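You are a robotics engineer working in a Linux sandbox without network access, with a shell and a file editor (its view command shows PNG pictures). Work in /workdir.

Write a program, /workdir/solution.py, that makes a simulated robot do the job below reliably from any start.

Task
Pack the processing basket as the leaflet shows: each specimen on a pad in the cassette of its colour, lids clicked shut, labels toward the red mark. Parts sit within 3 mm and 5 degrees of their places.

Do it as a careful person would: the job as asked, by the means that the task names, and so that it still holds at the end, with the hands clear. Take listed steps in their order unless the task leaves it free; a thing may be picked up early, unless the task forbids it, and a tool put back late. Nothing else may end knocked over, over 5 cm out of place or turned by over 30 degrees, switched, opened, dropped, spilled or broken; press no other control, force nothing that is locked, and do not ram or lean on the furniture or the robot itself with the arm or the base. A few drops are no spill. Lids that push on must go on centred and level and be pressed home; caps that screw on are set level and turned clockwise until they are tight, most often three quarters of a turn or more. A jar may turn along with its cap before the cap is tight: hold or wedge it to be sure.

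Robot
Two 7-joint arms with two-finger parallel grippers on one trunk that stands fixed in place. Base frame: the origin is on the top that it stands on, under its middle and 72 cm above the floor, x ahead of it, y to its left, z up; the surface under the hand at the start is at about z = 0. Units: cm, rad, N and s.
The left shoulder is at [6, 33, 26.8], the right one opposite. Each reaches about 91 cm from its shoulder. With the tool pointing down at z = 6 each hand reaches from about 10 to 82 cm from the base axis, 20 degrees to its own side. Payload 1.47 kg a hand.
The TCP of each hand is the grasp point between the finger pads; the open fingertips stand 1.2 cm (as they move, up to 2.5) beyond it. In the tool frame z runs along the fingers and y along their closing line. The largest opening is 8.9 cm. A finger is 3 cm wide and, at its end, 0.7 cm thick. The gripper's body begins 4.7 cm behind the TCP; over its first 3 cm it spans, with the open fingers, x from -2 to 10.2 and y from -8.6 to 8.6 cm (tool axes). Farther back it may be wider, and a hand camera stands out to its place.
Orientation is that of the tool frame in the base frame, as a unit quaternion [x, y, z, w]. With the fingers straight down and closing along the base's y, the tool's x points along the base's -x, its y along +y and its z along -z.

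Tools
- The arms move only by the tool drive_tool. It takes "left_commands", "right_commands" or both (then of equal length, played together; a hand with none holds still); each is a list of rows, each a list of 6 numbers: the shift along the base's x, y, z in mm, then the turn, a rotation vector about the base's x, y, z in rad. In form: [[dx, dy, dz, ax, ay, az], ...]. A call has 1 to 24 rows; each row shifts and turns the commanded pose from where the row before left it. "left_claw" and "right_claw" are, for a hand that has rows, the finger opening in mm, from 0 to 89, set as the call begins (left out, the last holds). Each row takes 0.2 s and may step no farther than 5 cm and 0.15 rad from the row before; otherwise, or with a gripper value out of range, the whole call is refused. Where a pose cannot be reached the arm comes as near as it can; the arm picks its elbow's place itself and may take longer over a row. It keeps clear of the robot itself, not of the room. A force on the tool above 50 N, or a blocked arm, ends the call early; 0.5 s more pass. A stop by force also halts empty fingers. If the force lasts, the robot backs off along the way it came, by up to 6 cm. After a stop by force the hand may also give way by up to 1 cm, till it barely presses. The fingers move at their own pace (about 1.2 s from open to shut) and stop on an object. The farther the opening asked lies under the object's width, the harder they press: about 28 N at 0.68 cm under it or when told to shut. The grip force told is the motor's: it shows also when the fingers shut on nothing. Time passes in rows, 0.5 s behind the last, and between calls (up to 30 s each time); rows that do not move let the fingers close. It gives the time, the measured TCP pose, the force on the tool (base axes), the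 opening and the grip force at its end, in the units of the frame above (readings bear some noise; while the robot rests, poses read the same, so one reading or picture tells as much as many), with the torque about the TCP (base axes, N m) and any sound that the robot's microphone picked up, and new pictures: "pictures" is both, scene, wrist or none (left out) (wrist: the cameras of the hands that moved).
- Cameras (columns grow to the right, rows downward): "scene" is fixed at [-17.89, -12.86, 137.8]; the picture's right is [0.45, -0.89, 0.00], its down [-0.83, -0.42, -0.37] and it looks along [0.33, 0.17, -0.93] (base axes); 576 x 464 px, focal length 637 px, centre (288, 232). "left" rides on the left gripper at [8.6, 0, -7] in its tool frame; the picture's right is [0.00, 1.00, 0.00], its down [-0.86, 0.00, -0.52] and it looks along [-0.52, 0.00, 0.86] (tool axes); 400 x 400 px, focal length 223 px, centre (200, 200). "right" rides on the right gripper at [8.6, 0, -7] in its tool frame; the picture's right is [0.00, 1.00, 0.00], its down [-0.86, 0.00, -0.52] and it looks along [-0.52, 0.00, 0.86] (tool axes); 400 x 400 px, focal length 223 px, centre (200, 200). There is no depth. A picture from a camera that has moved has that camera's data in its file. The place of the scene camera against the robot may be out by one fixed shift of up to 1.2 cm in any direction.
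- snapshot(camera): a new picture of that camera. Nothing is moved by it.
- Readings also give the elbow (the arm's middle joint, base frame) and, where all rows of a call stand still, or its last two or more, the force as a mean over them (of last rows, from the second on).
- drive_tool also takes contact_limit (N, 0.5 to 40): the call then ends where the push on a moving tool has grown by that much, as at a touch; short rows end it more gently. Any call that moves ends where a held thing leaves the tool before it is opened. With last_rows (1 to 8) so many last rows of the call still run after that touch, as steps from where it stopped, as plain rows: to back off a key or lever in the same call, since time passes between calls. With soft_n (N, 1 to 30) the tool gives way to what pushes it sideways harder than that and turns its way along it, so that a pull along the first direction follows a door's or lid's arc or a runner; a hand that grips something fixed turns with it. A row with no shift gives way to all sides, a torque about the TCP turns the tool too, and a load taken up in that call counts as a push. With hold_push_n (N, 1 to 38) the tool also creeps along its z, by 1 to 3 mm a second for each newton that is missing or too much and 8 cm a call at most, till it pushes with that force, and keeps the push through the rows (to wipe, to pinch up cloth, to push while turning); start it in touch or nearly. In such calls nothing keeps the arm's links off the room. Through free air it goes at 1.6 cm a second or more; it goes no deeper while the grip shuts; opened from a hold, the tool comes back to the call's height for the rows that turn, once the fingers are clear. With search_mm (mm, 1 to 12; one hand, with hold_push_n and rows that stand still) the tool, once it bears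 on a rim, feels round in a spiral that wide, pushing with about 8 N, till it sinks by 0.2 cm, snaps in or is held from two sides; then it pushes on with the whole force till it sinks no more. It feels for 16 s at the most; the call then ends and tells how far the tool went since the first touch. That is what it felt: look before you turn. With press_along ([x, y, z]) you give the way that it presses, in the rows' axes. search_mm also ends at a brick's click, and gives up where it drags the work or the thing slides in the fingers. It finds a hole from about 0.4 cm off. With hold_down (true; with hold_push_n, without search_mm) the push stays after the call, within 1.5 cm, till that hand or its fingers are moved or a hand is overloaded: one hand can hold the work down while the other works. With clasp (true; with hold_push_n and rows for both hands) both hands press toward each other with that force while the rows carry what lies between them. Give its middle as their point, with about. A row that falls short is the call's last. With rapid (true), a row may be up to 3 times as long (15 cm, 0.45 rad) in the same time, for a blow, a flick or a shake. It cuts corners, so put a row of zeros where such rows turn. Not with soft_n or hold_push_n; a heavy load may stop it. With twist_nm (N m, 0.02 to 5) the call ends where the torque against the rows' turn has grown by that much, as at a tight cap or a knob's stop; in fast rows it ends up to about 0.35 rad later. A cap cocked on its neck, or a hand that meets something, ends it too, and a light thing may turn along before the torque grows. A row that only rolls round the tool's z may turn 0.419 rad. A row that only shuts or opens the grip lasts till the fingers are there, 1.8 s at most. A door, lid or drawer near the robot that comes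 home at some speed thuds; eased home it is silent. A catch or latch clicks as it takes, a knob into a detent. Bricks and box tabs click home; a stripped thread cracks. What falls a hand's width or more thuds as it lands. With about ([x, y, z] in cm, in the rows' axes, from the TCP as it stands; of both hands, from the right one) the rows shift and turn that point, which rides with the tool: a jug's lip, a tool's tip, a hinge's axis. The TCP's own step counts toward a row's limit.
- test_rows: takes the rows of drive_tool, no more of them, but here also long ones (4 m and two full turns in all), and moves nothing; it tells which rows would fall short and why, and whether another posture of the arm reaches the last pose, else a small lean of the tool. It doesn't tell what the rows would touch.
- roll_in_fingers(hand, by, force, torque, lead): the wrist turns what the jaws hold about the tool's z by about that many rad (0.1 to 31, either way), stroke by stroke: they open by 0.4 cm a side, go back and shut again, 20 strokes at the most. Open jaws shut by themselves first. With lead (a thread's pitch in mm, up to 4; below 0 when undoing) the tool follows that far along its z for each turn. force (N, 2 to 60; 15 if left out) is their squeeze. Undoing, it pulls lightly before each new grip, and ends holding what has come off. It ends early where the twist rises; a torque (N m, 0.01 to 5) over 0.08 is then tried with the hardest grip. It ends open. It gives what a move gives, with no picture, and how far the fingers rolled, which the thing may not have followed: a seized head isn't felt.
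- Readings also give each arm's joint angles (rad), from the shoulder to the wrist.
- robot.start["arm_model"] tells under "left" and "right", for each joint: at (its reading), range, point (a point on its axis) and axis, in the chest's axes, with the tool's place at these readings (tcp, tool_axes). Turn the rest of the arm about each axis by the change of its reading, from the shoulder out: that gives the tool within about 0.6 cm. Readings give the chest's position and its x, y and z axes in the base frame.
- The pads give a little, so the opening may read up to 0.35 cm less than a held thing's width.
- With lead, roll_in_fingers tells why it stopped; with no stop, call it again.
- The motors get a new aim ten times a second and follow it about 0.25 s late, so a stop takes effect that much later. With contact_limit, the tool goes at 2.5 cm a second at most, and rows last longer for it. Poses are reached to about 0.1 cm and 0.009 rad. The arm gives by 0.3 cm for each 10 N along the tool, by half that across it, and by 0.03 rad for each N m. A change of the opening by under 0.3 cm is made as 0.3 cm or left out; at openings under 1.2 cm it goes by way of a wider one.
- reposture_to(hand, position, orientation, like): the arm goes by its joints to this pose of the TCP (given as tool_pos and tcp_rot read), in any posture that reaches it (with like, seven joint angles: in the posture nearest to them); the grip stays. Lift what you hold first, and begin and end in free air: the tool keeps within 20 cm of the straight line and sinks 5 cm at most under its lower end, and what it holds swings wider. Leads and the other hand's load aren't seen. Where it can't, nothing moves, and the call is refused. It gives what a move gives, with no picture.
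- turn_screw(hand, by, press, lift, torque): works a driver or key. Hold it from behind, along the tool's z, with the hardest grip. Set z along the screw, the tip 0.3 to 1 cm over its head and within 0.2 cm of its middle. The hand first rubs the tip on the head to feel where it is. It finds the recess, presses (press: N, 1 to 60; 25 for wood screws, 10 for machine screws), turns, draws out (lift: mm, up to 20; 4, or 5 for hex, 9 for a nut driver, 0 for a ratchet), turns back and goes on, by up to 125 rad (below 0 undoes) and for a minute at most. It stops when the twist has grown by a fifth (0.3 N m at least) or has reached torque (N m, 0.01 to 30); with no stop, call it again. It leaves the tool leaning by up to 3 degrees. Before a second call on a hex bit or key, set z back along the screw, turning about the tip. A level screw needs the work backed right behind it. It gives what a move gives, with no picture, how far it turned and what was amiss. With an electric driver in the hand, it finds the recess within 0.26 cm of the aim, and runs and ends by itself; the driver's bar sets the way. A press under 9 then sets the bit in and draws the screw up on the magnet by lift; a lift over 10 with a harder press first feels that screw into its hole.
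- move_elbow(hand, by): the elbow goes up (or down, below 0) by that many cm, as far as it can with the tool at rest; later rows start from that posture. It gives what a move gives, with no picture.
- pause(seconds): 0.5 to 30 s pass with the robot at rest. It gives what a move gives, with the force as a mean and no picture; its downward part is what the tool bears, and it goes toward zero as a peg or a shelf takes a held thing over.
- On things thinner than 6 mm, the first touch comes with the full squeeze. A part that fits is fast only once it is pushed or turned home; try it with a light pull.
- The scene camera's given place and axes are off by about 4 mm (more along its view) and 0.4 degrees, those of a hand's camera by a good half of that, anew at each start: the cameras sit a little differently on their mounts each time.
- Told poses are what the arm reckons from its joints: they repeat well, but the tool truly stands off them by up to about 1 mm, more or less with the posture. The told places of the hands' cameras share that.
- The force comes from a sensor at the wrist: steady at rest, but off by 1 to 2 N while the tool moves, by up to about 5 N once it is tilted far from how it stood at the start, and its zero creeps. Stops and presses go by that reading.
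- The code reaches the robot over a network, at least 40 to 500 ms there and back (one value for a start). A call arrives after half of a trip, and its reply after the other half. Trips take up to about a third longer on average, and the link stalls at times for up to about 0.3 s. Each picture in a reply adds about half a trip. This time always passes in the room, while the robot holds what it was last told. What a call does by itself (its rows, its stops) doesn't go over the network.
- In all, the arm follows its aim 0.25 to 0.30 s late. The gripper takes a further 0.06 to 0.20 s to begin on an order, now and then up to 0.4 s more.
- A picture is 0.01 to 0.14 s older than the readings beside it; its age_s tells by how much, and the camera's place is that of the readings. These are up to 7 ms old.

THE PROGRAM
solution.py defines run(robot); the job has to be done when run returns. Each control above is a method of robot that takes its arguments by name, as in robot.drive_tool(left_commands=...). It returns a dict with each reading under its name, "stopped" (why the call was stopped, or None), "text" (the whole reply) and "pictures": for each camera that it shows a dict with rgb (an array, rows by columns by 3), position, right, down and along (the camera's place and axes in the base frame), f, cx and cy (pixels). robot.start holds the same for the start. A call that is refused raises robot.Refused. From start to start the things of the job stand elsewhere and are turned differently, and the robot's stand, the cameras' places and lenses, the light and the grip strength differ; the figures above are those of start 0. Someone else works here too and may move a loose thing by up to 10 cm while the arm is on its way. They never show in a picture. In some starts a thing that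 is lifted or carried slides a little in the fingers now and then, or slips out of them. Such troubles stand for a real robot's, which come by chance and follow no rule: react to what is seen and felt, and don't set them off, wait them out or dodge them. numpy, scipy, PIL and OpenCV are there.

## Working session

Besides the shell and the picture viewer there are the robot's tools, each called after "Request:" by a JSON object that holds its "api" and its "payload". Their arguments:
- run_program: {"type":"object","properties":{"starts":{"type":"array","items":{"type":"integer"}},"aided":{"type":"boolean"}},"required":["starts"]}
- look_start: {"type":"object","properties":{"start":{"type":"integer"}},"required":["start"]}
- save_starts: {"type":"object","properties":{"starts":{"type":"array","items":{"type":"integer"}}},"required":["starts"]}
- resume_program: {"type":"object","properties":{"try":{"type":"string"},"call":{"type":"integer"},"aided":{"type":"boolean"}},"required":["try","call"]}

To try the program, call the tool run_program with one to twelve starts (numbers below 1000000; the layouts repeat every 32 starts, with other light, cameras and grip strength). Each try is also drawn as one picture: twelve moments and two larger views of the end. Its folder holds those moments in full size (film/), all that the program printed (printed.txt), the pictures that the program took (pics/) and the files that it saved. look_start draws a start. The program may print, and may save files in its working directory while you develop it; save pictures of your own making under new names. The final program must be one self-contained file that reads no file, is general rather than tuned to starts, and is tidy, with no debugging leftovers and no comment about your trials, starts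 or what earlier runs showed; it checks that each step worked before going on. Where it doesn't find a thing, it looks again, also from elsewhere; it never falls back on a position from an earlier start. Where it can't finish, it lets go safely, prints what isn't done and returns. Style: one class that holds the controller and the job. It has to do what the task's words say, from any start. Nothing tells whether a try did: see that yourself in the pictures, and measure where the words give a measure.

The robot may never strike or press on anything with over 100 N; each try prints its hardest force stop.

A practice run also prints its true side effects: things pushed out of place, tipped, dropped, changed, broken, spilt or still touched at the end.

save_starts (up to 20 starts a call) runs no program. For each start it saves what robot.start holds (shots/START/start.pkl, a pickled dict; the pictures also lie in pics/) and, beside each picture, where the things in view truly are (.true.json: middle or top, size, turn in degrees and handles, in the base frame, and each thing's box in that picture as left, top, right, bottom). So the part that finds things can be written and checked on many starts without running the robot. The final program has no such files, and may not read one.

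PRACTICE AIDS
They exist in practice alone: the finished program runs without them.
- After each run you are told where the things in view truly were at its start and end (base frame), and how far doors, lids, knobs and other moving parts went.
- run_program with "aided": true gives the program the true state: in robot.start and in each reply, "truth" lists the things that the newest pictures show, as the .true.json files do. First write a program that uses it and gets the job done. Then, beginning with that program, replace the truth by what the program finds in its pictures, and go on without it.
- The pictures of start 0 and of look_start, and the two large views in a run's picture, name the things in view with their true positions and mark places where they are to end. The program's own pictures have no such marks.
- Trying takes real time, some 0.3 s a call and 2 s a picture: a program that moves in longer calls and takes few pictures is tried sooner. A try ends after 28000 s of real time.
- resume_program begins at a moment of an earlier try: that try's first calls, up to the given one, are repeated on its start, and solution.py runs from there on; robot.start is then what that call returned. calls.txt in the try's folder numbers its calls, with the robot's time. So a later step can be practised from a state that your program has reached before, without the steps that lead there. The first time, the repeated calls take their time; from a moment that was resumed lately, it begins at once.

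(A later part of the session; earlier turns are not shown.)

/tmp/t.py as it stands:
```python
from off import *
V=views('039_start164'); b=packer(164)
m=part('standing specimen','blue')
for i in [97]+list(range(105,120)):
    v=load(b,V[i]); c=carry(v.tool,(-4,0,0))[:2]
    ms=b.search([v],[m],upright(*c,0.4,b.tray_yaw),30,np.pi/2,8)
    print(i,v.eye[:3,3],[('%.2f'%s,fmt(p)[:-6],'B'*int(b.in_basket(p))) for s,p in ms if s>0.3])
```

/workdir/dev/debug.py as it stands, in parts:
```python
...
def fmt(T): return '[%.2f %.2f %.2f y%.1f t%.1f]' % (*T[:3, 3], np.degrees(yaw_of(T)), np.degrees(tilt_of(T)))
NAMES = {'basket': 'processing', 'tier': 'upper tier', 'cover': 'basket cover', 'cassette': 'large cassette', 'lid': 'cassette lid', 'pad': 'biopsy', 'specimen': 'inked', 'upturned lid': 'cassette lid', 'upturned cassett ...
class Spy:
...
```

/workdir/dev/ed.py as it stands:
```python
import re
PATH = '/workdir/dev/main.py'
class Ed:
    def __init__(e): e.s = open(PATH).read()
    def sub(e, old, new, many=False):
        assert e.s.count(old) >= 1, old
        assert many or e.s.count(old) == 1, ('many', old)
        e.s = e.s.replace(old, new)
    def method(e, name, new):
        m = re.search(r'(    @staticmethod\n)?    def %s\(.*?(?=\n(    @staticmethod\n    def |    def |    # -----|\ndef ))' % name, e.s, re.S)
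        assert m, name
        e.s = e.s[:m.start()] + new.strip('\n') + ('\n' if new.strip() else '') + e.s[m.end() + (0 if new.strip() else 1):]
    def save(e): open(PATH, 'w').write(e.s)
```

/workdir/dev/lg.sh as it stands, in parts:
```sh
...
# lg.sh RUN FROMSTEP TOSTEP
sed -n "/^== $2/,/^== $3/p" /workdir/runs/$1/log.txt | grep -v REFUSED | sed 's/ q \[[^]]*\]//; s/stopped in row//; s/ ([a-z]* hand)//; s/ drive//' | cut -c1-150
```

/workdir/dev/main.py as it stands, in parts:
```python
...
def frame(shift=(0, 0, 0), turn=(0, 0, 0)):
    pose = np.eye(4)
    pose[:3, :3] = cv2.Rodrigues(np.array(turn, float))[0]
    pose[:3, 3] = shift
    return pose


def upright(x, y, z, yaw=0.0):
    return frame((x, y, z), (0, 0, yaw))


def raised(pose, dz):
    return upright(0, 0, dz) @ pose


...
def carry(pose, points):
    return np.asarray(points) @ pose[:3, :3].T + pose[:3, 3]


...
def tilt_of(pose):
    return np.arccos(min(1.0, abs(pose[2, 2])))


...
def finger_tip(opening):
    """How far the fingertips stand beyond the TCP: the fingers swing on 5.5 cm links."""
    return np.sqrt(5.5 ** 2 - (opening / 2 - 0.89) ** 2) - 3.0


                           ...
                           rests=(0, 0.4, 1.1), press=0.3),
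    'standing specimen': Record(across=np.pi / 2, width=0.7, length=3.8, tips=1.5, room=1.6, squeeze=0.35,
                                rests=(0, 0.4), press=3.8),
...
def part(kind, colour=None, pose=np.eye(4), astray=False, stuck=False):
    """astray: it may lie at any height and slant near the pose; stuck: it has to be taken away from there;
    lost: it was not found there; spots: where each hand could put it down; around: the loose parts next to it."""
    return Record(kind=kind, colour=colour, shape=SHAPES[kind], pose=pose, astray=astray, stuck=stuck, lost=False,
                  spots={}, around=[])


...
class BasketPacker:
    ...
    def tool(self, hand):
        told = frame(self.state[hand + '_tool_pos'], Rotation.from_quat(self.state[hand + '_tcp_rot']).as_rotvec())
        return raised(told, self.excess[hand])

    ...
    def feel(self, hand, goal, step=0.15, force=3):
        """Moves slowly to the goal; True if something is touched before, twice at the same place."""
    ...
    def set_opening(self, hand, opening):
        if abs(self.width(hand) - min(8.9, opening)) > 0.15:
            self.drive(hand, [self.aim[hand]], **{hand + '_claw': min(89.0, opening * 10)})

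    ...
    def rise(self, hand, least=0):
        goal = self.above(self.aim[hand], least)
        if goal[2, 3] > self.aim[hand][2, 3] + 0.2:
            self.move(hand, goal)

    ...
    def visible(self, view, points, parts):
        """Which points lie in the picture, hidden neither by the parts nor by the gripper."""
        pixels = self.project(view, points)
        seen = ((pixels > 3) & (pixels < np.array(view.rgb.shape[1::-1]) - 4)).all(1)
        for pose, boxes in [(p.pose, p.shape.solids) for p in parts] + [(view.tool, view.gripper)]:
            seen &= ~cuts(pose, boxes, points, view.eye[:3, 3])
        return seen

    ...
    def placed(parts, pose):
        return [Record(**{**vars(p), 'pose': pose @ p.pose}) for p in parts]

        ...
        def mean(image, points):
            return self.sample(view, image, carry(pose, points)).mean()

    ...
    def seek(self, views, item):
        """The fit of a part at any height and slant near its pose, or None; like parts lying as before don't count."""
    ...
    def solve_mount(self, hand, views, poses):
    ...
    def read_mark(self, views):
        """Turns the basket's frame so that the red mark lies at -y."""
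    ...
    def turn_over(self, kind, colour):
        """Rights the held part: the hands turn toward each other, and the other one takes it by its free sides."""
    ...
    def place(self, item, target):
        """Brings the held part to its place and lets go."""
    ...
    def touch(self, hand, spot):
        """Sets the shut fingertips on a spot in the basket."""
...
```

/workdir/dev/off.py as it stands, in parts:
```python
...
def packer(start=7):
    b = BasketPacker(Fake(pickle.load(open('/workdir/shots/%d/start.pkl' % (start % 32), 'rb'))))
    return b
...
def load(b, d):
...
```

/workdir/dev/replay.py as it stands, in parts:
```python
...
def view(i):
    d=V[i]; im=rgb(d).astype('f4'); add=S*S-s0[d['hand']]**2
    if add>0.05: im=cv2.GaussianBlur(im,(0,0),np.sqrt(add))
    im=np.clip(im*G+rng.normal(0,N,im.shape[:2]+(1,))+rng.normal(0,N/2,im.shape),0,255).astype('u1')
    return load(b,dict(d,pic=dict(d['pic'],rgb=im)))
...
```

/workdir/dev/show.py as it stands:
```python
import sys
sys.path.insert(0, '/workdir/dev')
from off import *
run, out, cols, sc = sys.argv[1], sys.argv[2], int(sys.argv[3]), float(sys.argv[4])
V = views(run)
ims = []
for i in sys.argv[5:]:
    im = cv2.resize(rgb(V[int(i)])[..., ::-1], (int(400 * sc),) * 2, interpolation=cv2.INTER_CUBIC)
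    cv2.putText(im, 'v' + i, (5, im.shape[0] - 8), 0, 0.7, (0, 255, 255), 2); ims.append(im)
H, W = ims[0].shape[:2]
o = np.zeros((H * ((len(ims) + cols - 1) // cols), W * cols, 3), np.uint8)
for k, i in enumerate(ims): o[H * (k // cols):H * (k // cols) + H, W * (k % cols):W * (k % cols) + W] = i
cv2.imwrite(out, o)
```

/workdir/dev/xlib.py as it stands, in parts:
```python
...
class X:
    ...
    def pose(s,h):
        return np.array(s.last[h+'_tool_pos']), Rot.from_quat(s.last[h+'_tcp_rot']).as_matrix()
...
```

```bash
cd /workdir/dev; diff main.py main_v13.py | grep -c '^[<>]'; cp /tmp/t.py t_stand.py; python3 t_stand.py; grep -H "limit at 64" ../runs/0*/log.txt | cut -c1-200
```

```text
19
97 [18.95 -5.78 22.66] [('0.92', '[28.15 5.91 0.40 y-26.2', ''), ('0.85', '[17.59 -4.15 0.40 y-110.2', 'B'), ('0.82', '[15.68 -9.32 0.40 y-104.2', 'B'), ('0.80', '[18.92 -10.40 0.40 y-110.2', 'B'), ('0.71', '[20.62 -5.32 0.40 y-116.2', 'B')]
105 [ 36.35 -33.76  34.7 ] [('0.83', '[14.89 -7.23 0.40 y-110.2', 'B'), ('0.79', '[18.44 -2.78 0.40 y-110.2', 'B'), ('0.77', '[18.61 -6.65 0.40 y-14.2', 'B'), ('0.72', '[14.57 -1.15 0.40 y-110.2', ''), ('0.66', '[12.25 -4.55 0.40 y-20.2', '')]
106 [ 40.87 -66.23  34.67] []
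107 [ 21.44 -69.33  34.68] []
108 [42.96  7.01 34.64] [('0.89', '[15.83 -5.13 0.40 y-110.2', 'B'), ('0.86', '[12.04 -5.87 0.40 y-26.2', ''), ('0.84', '[28.28 6.70 0.40 y-20.2', '')]
109 [24.14 10.82 34.73] [('0.90', '[28.41 6.50 0.40 y-20.2', ''), ('0.90', '[17.35 -5.45 0.40 y-104.2', 'B'), ('0.87', '[14.17 -10.21 0.40 y-110.2', 'B'), ('0.86', '[13.72 -6.21 0.40 y-20.2', ''), ('0.78', '[17.05 -11.05 0.40 y-110.2', 'B'), ('0.75', '[20.14 -6.58 0.40 y-122.2', 'B'), ('0.58', '[20.05 -10.17 0.40 y-8.2', 'B')]
110 [48.58 19.09 34.47] [('0.87', '[28.33 6.91 0.40 y-26.2', ''), ('0.85', '[15.48 -6.09 0.40 y-92.2', 'B'), ('0.50', '[12.47 -6.18 0.40 y-92.2', '')]
111 [33.01 16.32 34.45] [('0.93', '[28.55 6.76 0.40 y-20.2', '')]
112 [ 46.42 -34.79  34.71] [('0.82', '[15.65 -7.58 0.40 y-104.2', 'B'), ('0.79', '[17.35 -2.60 0.40 y-110.2', 'B'), ('0.70', '[12.67 -6.63 0.40 y-110.2', ''), ('0.69', '[13.58 -1.08 0.40 y-104.2', ''), ('0.54', '[10.94 -4.11 0.40 y-8.2', '')]
113 [ 36.36 -33.82  34.64] [('0.83', '[14.90 -7.32 0.40 y-104.2', 'B'), ('0.79', '[18.42 -2.74 0.40 y-110.2', 'B'), ('0.75', '[18.55 -6.81 0.40 y-26.2', 'B'), ('0.74', '[14.48 -1.29 0.40 y-110.2', ''), ('0.65', '[12.23 -4.51 0.40 y-20.2', '')]
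114 [ 40.88 -66.28  34.71] []
115 [ 21.41 -69.29  34.67] []
116 [42.96  7.08 34.71] [('0.89', '[15.66 -5.02 0.40 y-104.2', 'B'), ('0.85', '[12.33 -5.55 0.40 y-26.2', ''), ('0.81', '[28.17 6.72 0.40 y-26.2', ''), ('0.46', '[17.65 -11.19 0.40 y-50.2', 'B')]
117 [24.1  10.86 34.63] [('0.90', '[28.43 6.51 0.40 y-20.2', ''), ('0.88', '[17.37 -5.44 0.40 y-104.2', 'B'), ('0.87', '[13.15 -8.29 0.40 y-14.2', ''), ('0.77', '[17.26 -11.12 0.40 y-110.2', 'B'), ('0.74', '[20.25 -6.46 0.40 y-110.2', 'B'), ('0.67', '[14.08 -5.43 0.40 y-14.2', ''), ('0.31', '[20.21 -11.78 0.40 y-110.2', 'B')]
118 [48.46 19.17 34.49] [('0.87', '[28.38 6.93 0.40 y-32.2', ''), ('0.83', '[15.43 -6.00 0.40 y-92.2', 'B'), ('0.63', '[12.41 -6.09 0.40 y-86.2', '')]
119 [33.05 16.38 34.44] [('0.95', '[28.33 6.70 0.40 y-20.2', '')]
../runs/030_start124/log.txt:  #154 drive right t 262.0 [32.03, -29.58, 3.58] F [-7.8, -1.2, 16.2] w 4.44 15.0 q [-0.1 -0.3  0.2  3.1 -0.9  0.2 -0.4]  stopped in row 1 (right hand): the force on the t
```

```bash
cd /workdir/dev; cat > e34.py <<'EOF'
from ed import Ed
e = Ed()
e.sub("""        if item.kind == 'lid':
            return sum(mean(""", """        if item.kind == 'standing specimen':
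            return self.visible(view, carry(pose, [(0, 0, 2.7)]), self.placed(self.packed, self.basket))[0]
        if item.kind == 'lid':
            return sum(mean(""")
e.sub("return tilt_of(item.pose) < 0.07 and item.pose[2, 3] < 1.5",
      "return tilt_of(item.pose) < 0.07 and item.pose[2, 3] < 1.5 and item.kind != 'standing specimen'")
e.sub("""                    if item.kind != kind:
                        self.turn_over(kind, colour)
                    if self.held and item.grasp.proper:
                        self.place(item, target)
""", """                    if item.kind == 'standing specimen':  # put down aslant, it will fall flat
                        item.pose = item.pose @ frame(turn=(0, 0.5, 0))
                    elif item.kind != kind:
                        self.turn_over(kind, colour)
                    elif self.held and item.grasp.proper:
                        self.place(item, target)
""")
e.sub("if it is found upside down, its kind says so", "if it is found upside down or on edge, its kind says so")
e.sub("""        for _ in range(4):
            views, poses = [], []""", """        for attempt in range(5):
            views, poses = [], []""")
e.sub("""            if len(views) > 2 and self.solve_mount(hand, views, poses) and self.read_mark(views):
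                self.gauge(hand, views[0])
                return True
""", """            if len(views) > 2 and self.solve_mount(hand, views, poses) and self.read_mark(views) \\
                    and (self.gauge(hand, views[0]) or attempt > 1):
                return True
""")
e.method('gauge', '''
    def gauge(self, hand, view):
        """Touches the basket's floor to learn the hand's true height; its camera stays where the view shows it.
        False if the floor is not felt where it should be."""
        touched = self.touch(hand, carry(self.basket, (5.5, 0, 1.8)))
        excess = 1.8 + finger_tip(0) - self.tool(hand)[2, 3]
        if felt := touched and abs(excess) < 0.6:
            self.excess[hand] += excess
            self.aim[hand], self.mount[hand] = self.tool(hand), inv(raised(view.told, excess)) @ view.eye
        self.rise(hand)
        self.set_opening(hand, 8.9)
        return felt
''')
e.sub("self.feel(hand, raised(low, 0.7), 0.5, 8) or self.feel(hand, raised(low, -1)):", "self.feel(hand, raised(low, 0.7), 0.5, 8) or self.feel(hand, raised(low, -1), 0.1):")
e.save()
EOF
python3 e34.py; python3 lint.py; python3 mkresume.py 039_start164 97 1 23.56 -11.79 10.86; grep -n "^53[0-9] " ../runs/039_start164/calls.txt
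```

```text
never called __init__
unknown attrs set()
unused top []
long lines [] lines 1548
call 536
530:530 934.7 s drive_tool
531:531 936.5 s drive_tool
532:532 938.2 s drive_tool
533:533 940.6 s reposture_to
534:534 942.5 s drive_tool
535:535 948.0 s reposture_to
536:536 948.4 s snapshot
537:537 949.9 s reposture_to
538:538 950.3 s snapshot
539:539 954.6 s reposture_to
```

Request:
{"api": "resume_program", "payload": {"try": "039_start164", "call": 534, "aided": true}}

```text
start 164: the program ran to its end; ended at 958 s after 9 calls; force stops 0; side effects: none; picture: runs/040_start164/film.png
truly, at the start (base frame, cm): processing basket middle [19.1, -3.0, 3.9], turned 71.0 degrees; upper tier middle [44.7, 24.1, 1.7], turned -92.0 degrees; large cassette middle [34.7, 38.8, 1.3], turned -92.0 degrees; biopsy pad middle [21.4, -20.5, 1.3], turned -92.0 degrees; inked specimen middle [28.6, -36.8, 1.3], turned -92.0 degrees; large cassette middle [23.9, 19.6, 1.3], turned -92.0 degrees; biopsy pad middle [21.1, -28.5, 1.3], turned -92.0 degrees; inked specimen middle [29.2, -20.8, 1.3], turned -92.0 degrees; large cassette middle [24.4, 38.6, 1.3], turned -92.0 degrees; biopsy pad middle [20.8, -36.5, 1.3], turned -92.0 degrees; inked specimen middle [28.2, -44.8, 1.3], turned -92.0 degrees; large cassette middle [24.9, 32.0, 1.3], turned -91.0 degrees; biopsy pad middle [20.5, -44.5, 1.3], turned -92.0 degrees; inked specimen middle [28.9, -28.8, 1.3], turned -92.0 degrees; basket cover middle [34.5, 24.3, 1.8], turned -92.0 degrees; cassette lid middle [37.5, -21.1, 1.4], turned -92.0 degrees
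truly, at the end (base frame, cm): processing basket middle [19.1, -3.0, 3.9], turned 71.0 degrees; upper tier middle [19.1, -3.0, 5.2], turned -108.0 degrees; biopsy pad middle [19.8, 1.1, 2.3], turned -108.0 degrees; large cassette middle [20.5, 0.9, 2.7], turned 71.0 degrees; biopsy pad middle [17.2, -6.7, 2.3], turned -108.0 degrees; inked specimen middle [20.0, 1.2, 2.8], turned 78.0 degrees; large cassette middle [17.8, -6.9, 5.2], turned 72.0 degrees; biopsy pad middle [19.7, 1.1, 4.8], turned -107.0 degrees; large cassette middle [20.4, 0.9, 5.2], turned 72.0 degrees; biopsy pad middle [17.2, -6.8, 4.8], turned -108.0 degrees; inked specimen middle [28.9, -28.8, 1.3], turned -92.0 degrees; basket cover middle [34.5, 24.3, 1.8], turned -92.0 degrees; cassette lid middle [37.5, -21.1, 1.4], turned -92.0 degrees; cassette lid middle [37.2, -29.1, 1.4], turned -92.0 degrees; cassette lid middle [19.9, 1.1, 3.5], turned -110.0 degrees; specimen tray middle [29.2, -32.8, 0.6], turned -92.0 degrees
~~~~~~~~^^^^^^
  File "solution.py", line 1613, in examine
    t = time.time(); p = item.pose; r = super().examine(item); loud('  v%d examine' % (s.nv - 1), s.step, fmt(p), '->', r and fmt(item.pose), 'UPTURNED' * (' ' in item.kind), s.true(item.kind, item.pose), '%ds' % (time.time() - t)); return r
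                                                                                                                                                                               ~~~~~~^^^^^^^^^^^^^^^^^^^^^^
  File "solution.py", line 1585, in true
    c = [t for t in s.robot.truth or [] if NAMES[kind] in t['name']]
                                           ~~~~~^^^^^^
KeyError: 'standing specimen'

[-0.   -0.04] calls 9 refused 0 views 4 real 28
```

```bash
cd /workdir/dev; sed -i "s/'upturned lid': 'cassette lid',/'standing specimen': 'inked', 'upturned lid': 'cassette lid',/" debug.py; cat > t_stand.py <<'EOF'
from off import *
V=views('039_start164'); b=packer(164)
for i in (97,99,101,103):
    vs=[load(b,V[i]),load(b,V[i+1])]
    m=part('standing specimen','blue',upright(23.56,-11.79,10.86))
    t=time.time(); f=b.seek(vs,m); print(i,f and (fmt(f.pose),f.count,f.probes),time.time()-t)
for i,j in ((108,109),(109,110),(97,109),(110,111)):
    vs=[load(b,V[i]),load(b,V[j])]
    m=part('standing specimen','blue',upright(28,6,0))
    t=time.time(); f=b.seek(vs,m); print(i,f and (fmt(f.pose),f.count,f.probes),time.time()-t)
EOF
python3 t_stand.py
```

```text
97 ('[20.63 -6.35 5.95 y-11.7 t51.5]', np.int64(41), 50) 4.684114217758179
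99 ('[19.24 -7.06 3.05 y-12.6 t26.9]', np.int64(19), 20) 2.641319990158081
101 ('[19.94 -8.41 4.76 y-18.0 t12.2]', np.int64(23), 28) 1.0594947338104248
103 ('[19.91 -7.46 4.83 y-28.0 t34.2]', np.int64(29), 37) 2.5815629959106445
108 None 4.619438171386719
109 ('[28.97 6.71 0.18 y-14.8 t17.5]', np.int64(40), 52) 1.0927655696868896
97 ('[28.89 6.19 0.25 y-21.9 t11.0]', np.int64(42), 52) 0.2594926357269287
110 ('[28.38 6.81 0.26 y-20.6 t9.6]', np.int64(42), 52) 0.255342960357666
```

```bash
cd /workdir/dev; cat > e35.py <<'EOF'
from ed import Ed
e = Ed()
e.sub("""            return self.visible(view, carry(pose, [(0, 0, 2.7)]), self.placed(self.packed, self.basket))[0]
""", """            top = carry(pose, [(0, 0, 2.7)])
            return pose[2, 3] < 1.2 and self.visible(view, top, self.placed(self.packed, self.basket))[0]
""")
e.save()
EOF
python3 e35.py; python3 t_stand.py; python3 mkresume.py 039_start164 97 1 23.56 -11.79 10.86
```

```text
97 None 4.638364315032959
99 None 4.540632486343384
101 None 4.538726091384888
103 None 4.54932713508606
108 None 4.593698501586914
109 ('[28.97 6.71 0.18 y-14.8 t17.5]', np.int64(40), 52) 1.1182527542114258
97 ('[28.89 6.19 0.25 y-21.9 t11.0]', np.int64(42), 52) 0.2705662250518799
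110 ('[28.38 6.81 0.26 y-20.6 t9.6]', np.int64(42), 52) 0.2597661018371582
call 536
```

Request:
{"api": "resume_program", "payload": {"try": "039_start164", "call": 534, "aided": true}}

```text
start 164: the program ran to its end; ended at 1180 s after 130 calls; force stops 0; side effects: none; picture: runs/041_start164/film.png
truly, at the start (base frame, cm): processing basket middle [19.1, -3.0, 3.9], turned 71.0 degrees; upper tier middle [44.7, 24.1, 1.7], turned -92.0 degrees; large cassette middle [34.7, 38.8, 1.3], turned -92.0 degrees; biopsy pad middle [21.4, -20.5, 1.3], turned -92.0 degrees; inked specimen middle [28.6, -36.8, 1.3], turned -92.0 degrees; large cassette middle [23.9, 19.6, 1.3], turned -92.0 degrees; biopsy pad middle [21.1, -28.5, 1.3], turned -92.0 degrees; inked specimen middle [29.2, -20.8, 1.3], turned -92.0 degrees; large cassette middle [24.4, 38.6, 1.3], turned -92.0 degrees; biopsy pad middle [20.8, -36.5, 1.3], turned -92.0 degrees; inked specimen middle [28.2, -44.8, 1.3], turned -92.0 degrees; large cassette middle [24.9, 32.0, 1.3], turned -91.0 degrees; biopsy pad middle [20.5, -44.5, 1.3], turned -92.0 degrees; inked specimen middle [28.9, -28.8, 1.3], turned -92.0 degrees; basket cover middle [34.5, 24.3, 1.8], turned -92.0 degrees; cassette lid middle [37.5, -21.1, 1.4], turned -92.0 degrees
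truly, at the end (base frame, cm): processing basket middle [19.1, -3.0, 3.9], turned 71.0 degrees; upper tier middle [19.1, -3.0, 5.2], turned -108.0 degrees; large cassette middle [17.8, -7.0, 5.2], turned 72.0 degrees; biopsy pad middle [19.7, 1.1, 4.8], turned -107.0 degrees; inked specimen middle [17.2, -6.8, 5.4], turned 178.0 degrees; large cassette middle [20.3, 0.9, 5.2], turned 72.0 degrees; biopsy pad middle [17.2, -6.8, 4.8], turned -108.0 degrees; inked specimen middle [28.9, -28.8, 1.3], turned -92.0 degrees; basket cover middle [34.5, 24.3, 1.8], turned -92.0 degrees; cassette lid middle [37.5, -21.1, 1.4], turned -92.0 degrees; cassette lid middle [37.2, -29.1, 1.4], turned -92.0 degrees; cassette tray middle [34.5, 28.8, 0.5], turned -92.0 degrees; specimen tray middle [29.2, -32.8, 0.6], turned -92.0 degrees
Stopped, as enough. Not packed: orange specimen, lid, lid, cover
worst true: [('14:specimen', [-0.11, -0.09, 0.08, 0.0, 0.0])]
[-0.   -0.04] calls 130 refused 0 views 43 real 456
```

```bash
cd /workdir; f() { sed 's/ q \[[^]]*\]//; s/stopped in row//; s/ ([a-z]* hand)//; s/ drive//' | cut -c1-170; }; grep -v "detect.*\[\]$" runs/041_start164/log.txt | f | head -60; python3 dev/show.py 041_start164 /tmp/a.png 5 0.7 28 29 30 31 32 33 34 35 36 37 38 39 40 41 42
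```

```text
== 14:specimen blue #0 t=942.5 real=0
*   v7 examine 14:specimen [23.56 -11.79 10.86 y-0.0 t0.0] -> False  err [-5.34 17.01  9.91] yaw 92.0 tilt 0 86s
  v28 detect standing specimen blue 30 ['[28.24 6.81 0.40 y-26.2 t0.0]']
  v31 detect cover None 16.4 ['[39.81 17.74 0.60 y-1.4 t0.1]']
  v32 both [39.82 17.74 0.61 y-1.5 t0.3] err [ 5.31 -6.56  0.21] yaw -89.5 tilt 0 (136/169)
  v32 both [40.77 17.72 0.61 y-1.5 t0.3] err [ 6.26 -6.59  0.21] yaw -89.5 tilt 0 (114/143)
  v32 both [38.87 17.77 0.60 y-1.5 t0.3] err [ 4.36 -6.54  0.2 ] yaw -89.5 tilt 0 (131/184)
  v32 both [39.85 18.70 0.60 y-1.5 t0.3] err [ 5.34 -5.61  0.2 ] yaw -89.5 tilt 0 (149/153)
  v32 both [39.80 16.79 0.61 y-1.5 t0.4] err [ 5.29 -7.51  0.21] yaw -89.5 tilt 0 (122/184)
  v32 both [40.80 18.67 0.60 y-1.5 t0.3] err [ 6.29 -5.63  0.2 ] yaw -89.5 tilt 0 (125/129)
  v32 both [38.90 18.72 0.59 y-1.5 t0.3] err [ 4.39 -5.58  0.19] yaw -89.5 tilt 0 (145/169)
  v32 both [39.87 19.65 0.60 y-1.5 t0.3] err [ 5.36 -4.66  0.2 ] yaw -89.5 tilt 0 (135/137)
  v32 both [39.82 17.74 0.61 y-1.5 t0.4] err [ 5.31 -6.56  0.21] yaw -89.5 tilt 0 (136/169)
  around [] 0s
*   v32 examine 14:specimen [28.24 6.81 0.40 y-26.2 t0.0] -> [28.40 6.55 0.00 y-19.0 t0.0] UPTURNED err [-0.    0.05 -0.1 ] yaw 89.0 tilt 90 30s
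  #73 right t 1079.2 [35.22, -2.87, 24.0] F [0.2, -0.4, -0.5] w 8.85 0.0   
*   v33 spots 14:specimen right 8 ['[32.40 8.34 0.00 y-2.2 t0.0]'] 15s
  #75 right t 1081.8 [35.23, -2.86, 24.11] F [0.1, -0.5, -0.3] w 2.28 0.0   
  hover #77 14:specimen right (0, 0) cost 0.0 [28.40 6.55 13.00 y-109.0 t0.0] [ 0.9  0.1  0.1  2.2 -0.   0.8 -0.2] 22s
  v35 both [28.33 6.70 0.38 y-18.8 t1.1] err [-0.03  0.19  0.28] yaw 89.2 tilt 90 (52/52)
  #83 right t 1094.7 [28.34, 6.66, 4.43] F [0.2, -0.7, -0.1] w 0.68 25.1   
  #92 right t 1113.7 [34.31, 8.26, 4.02] F [0.2, -1.1, 0.4] w 0.68 24.4   6: TOUCH 
  #93 right t 1115.0 [34.3, 8.25, 4.02] F [0.3, -1.0, 0.3] w 0.68 24.5   2: TOUCH 
  #94 right t 1116.2 [34.3, 8.25, 4.02] F [0.3, -0.7, -0.1] w 1.41 0.1   
*   set aside #95 14:specimen [32.41 8.28 0.47 y177.6 t0.3] ASTRAY
  v36 detect specimen blue 8.9 ['[34.62 8.34 0.90 y-92.2 t0.0]']
  v37 both [34.61 8.14 0.29 y-92.2 t0.1] err [-0.09  0.14  0.24] yaw -107.2 tilt 0 (52/52)
  around [] 0s
*   v37 examine 14:specimen [32.41 8.28 0.47 y177.6 t0.3] -> [34.61 8.14 0.40 y-92.2 t0.0]  err [-0.09  0.14  0.35] yaw -107.2 tilt 0 20s
  #104 left t 1135.0 [31.51, 38.13, 30.02] F [-0.5, 0.7, -0.3] w 5.02 0.1   
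  hover #106 14:specimen left (0, 0) cost 0.0 [34.61 8.14 13.00 y-2.2 t0.0] [ 0.7 -0.2  0.   2.5  0.   0.8 -2.5] 16s
  v39 both [34.65 8.05 0.06 y-92.2 t0.1] err [-0.05  0.05  0.01] yaw -107.2 tilt 0 (52/52)
  #112 left t 1149.3 [34.7, 8.07, 2.72] F [-0.8, 0.5, -0.2] w 3.72 7.6   
  v40 hold 14:specimen [0.06 -0.02 0.05 y0.2 t0.0] err [ 0.04 -0.03  0.05] yaw -107.4 tilt 0 (19/19)
  v40 basket True [19.17 -3.04 0.03 y71.8 t0.0] err [ 0.07 -0.04 -0.02] yaw 0.8 tilt 0 (36/36)
  v41 hold 14:specimen [0.11 -0.02 -0.03 y0.2 t0.0] err [0.03 0.05 0.06] yaw -107.5 tilt 0 (18/19)
  #122 left t 1168.5 [17.12, -6.77, 8.46] F [-0.3, 0.6, -0.5] w 3.69 15.3   9: TOUCH 
  #123 left t 1170.0 [17.11, -6.75, 8.46] F [-0.3, 0.7, -0.3] w 3.69 15.4   3: TOUCH 
  lower 14:specimen True 6 [-0.02 -0.04  0.01]
  #124 left t 1171.2 [17.1, -6.74, 8.45] F [-0.5, 0.7, -0.6] w 4.52 0.0   
  v42 basket True [19.17 -3.09 0.05 y71.8 t0.0] err [ 0.07 -0.09 -0.  ] yaw 0.8 tilt 0 (37/37)
  v42 seat 14:specimen True [-0.03 0.06 0.00 y-0.0 t0.0] err [-0.01  0.01 -0.03] yaw -106.5 tilt 0 (26/26)
  TRUE 14:specimen [-0.11 -0.09  0.08  0.    0.  ]
* [-0.   -0.04] calls 130 refused 0 views 43 real 456
```

View /tmp/a.png

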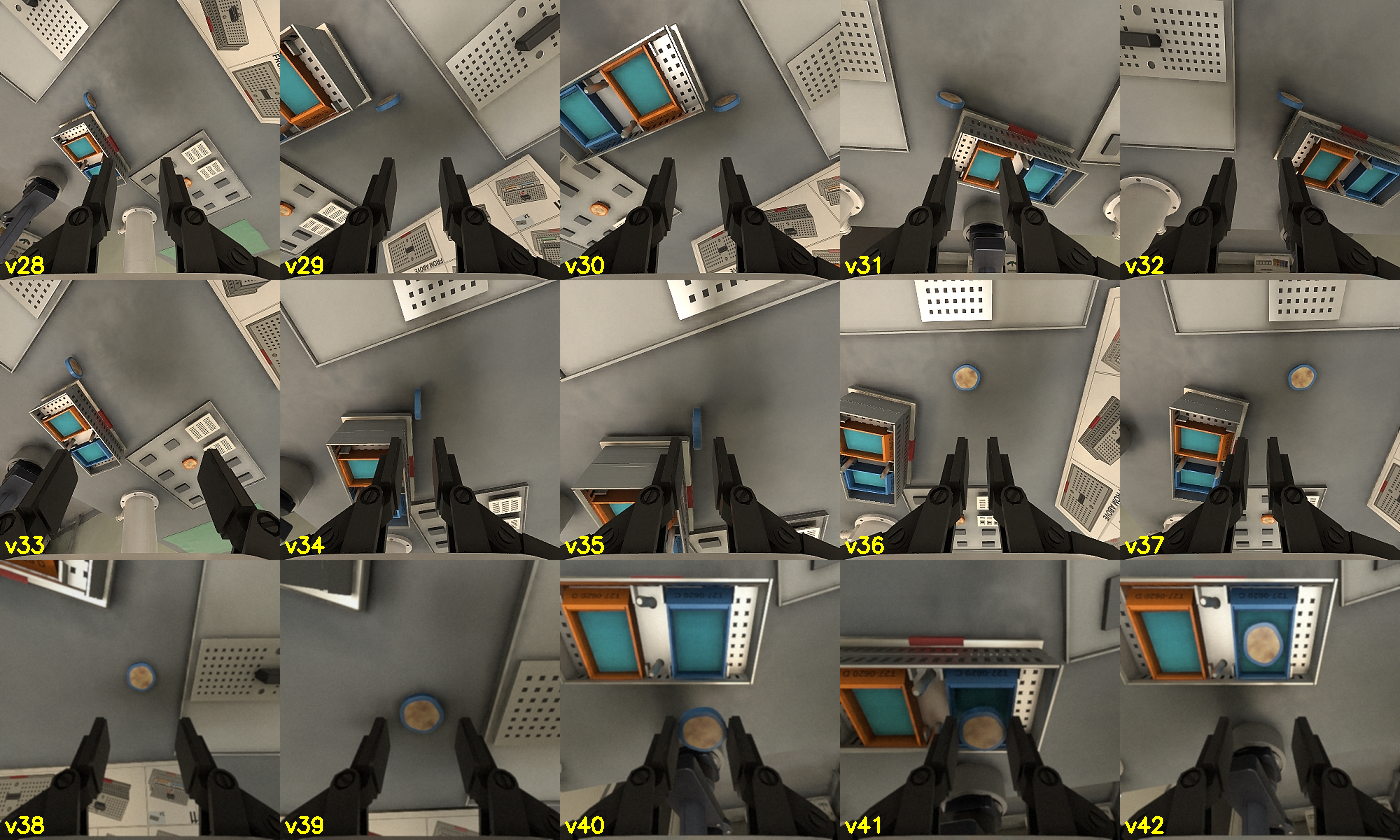

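```bash
cd /workdir/dev; sed -i "s/tips=1.5, room=1.6, squeeze=0.35/tips=1.5, room=1.6, squeeze=0.25/" main.py; python3 lint.py; cp main.py main_v14.py; cat main.py debug.py > ../solution.py; df -h /workdir | tail -1
```

```text
never called __init__
unknown attrs set()
unused top []
long lines [] lines 1549
/dev/vda        252G  8.2G   74G  11% /
```

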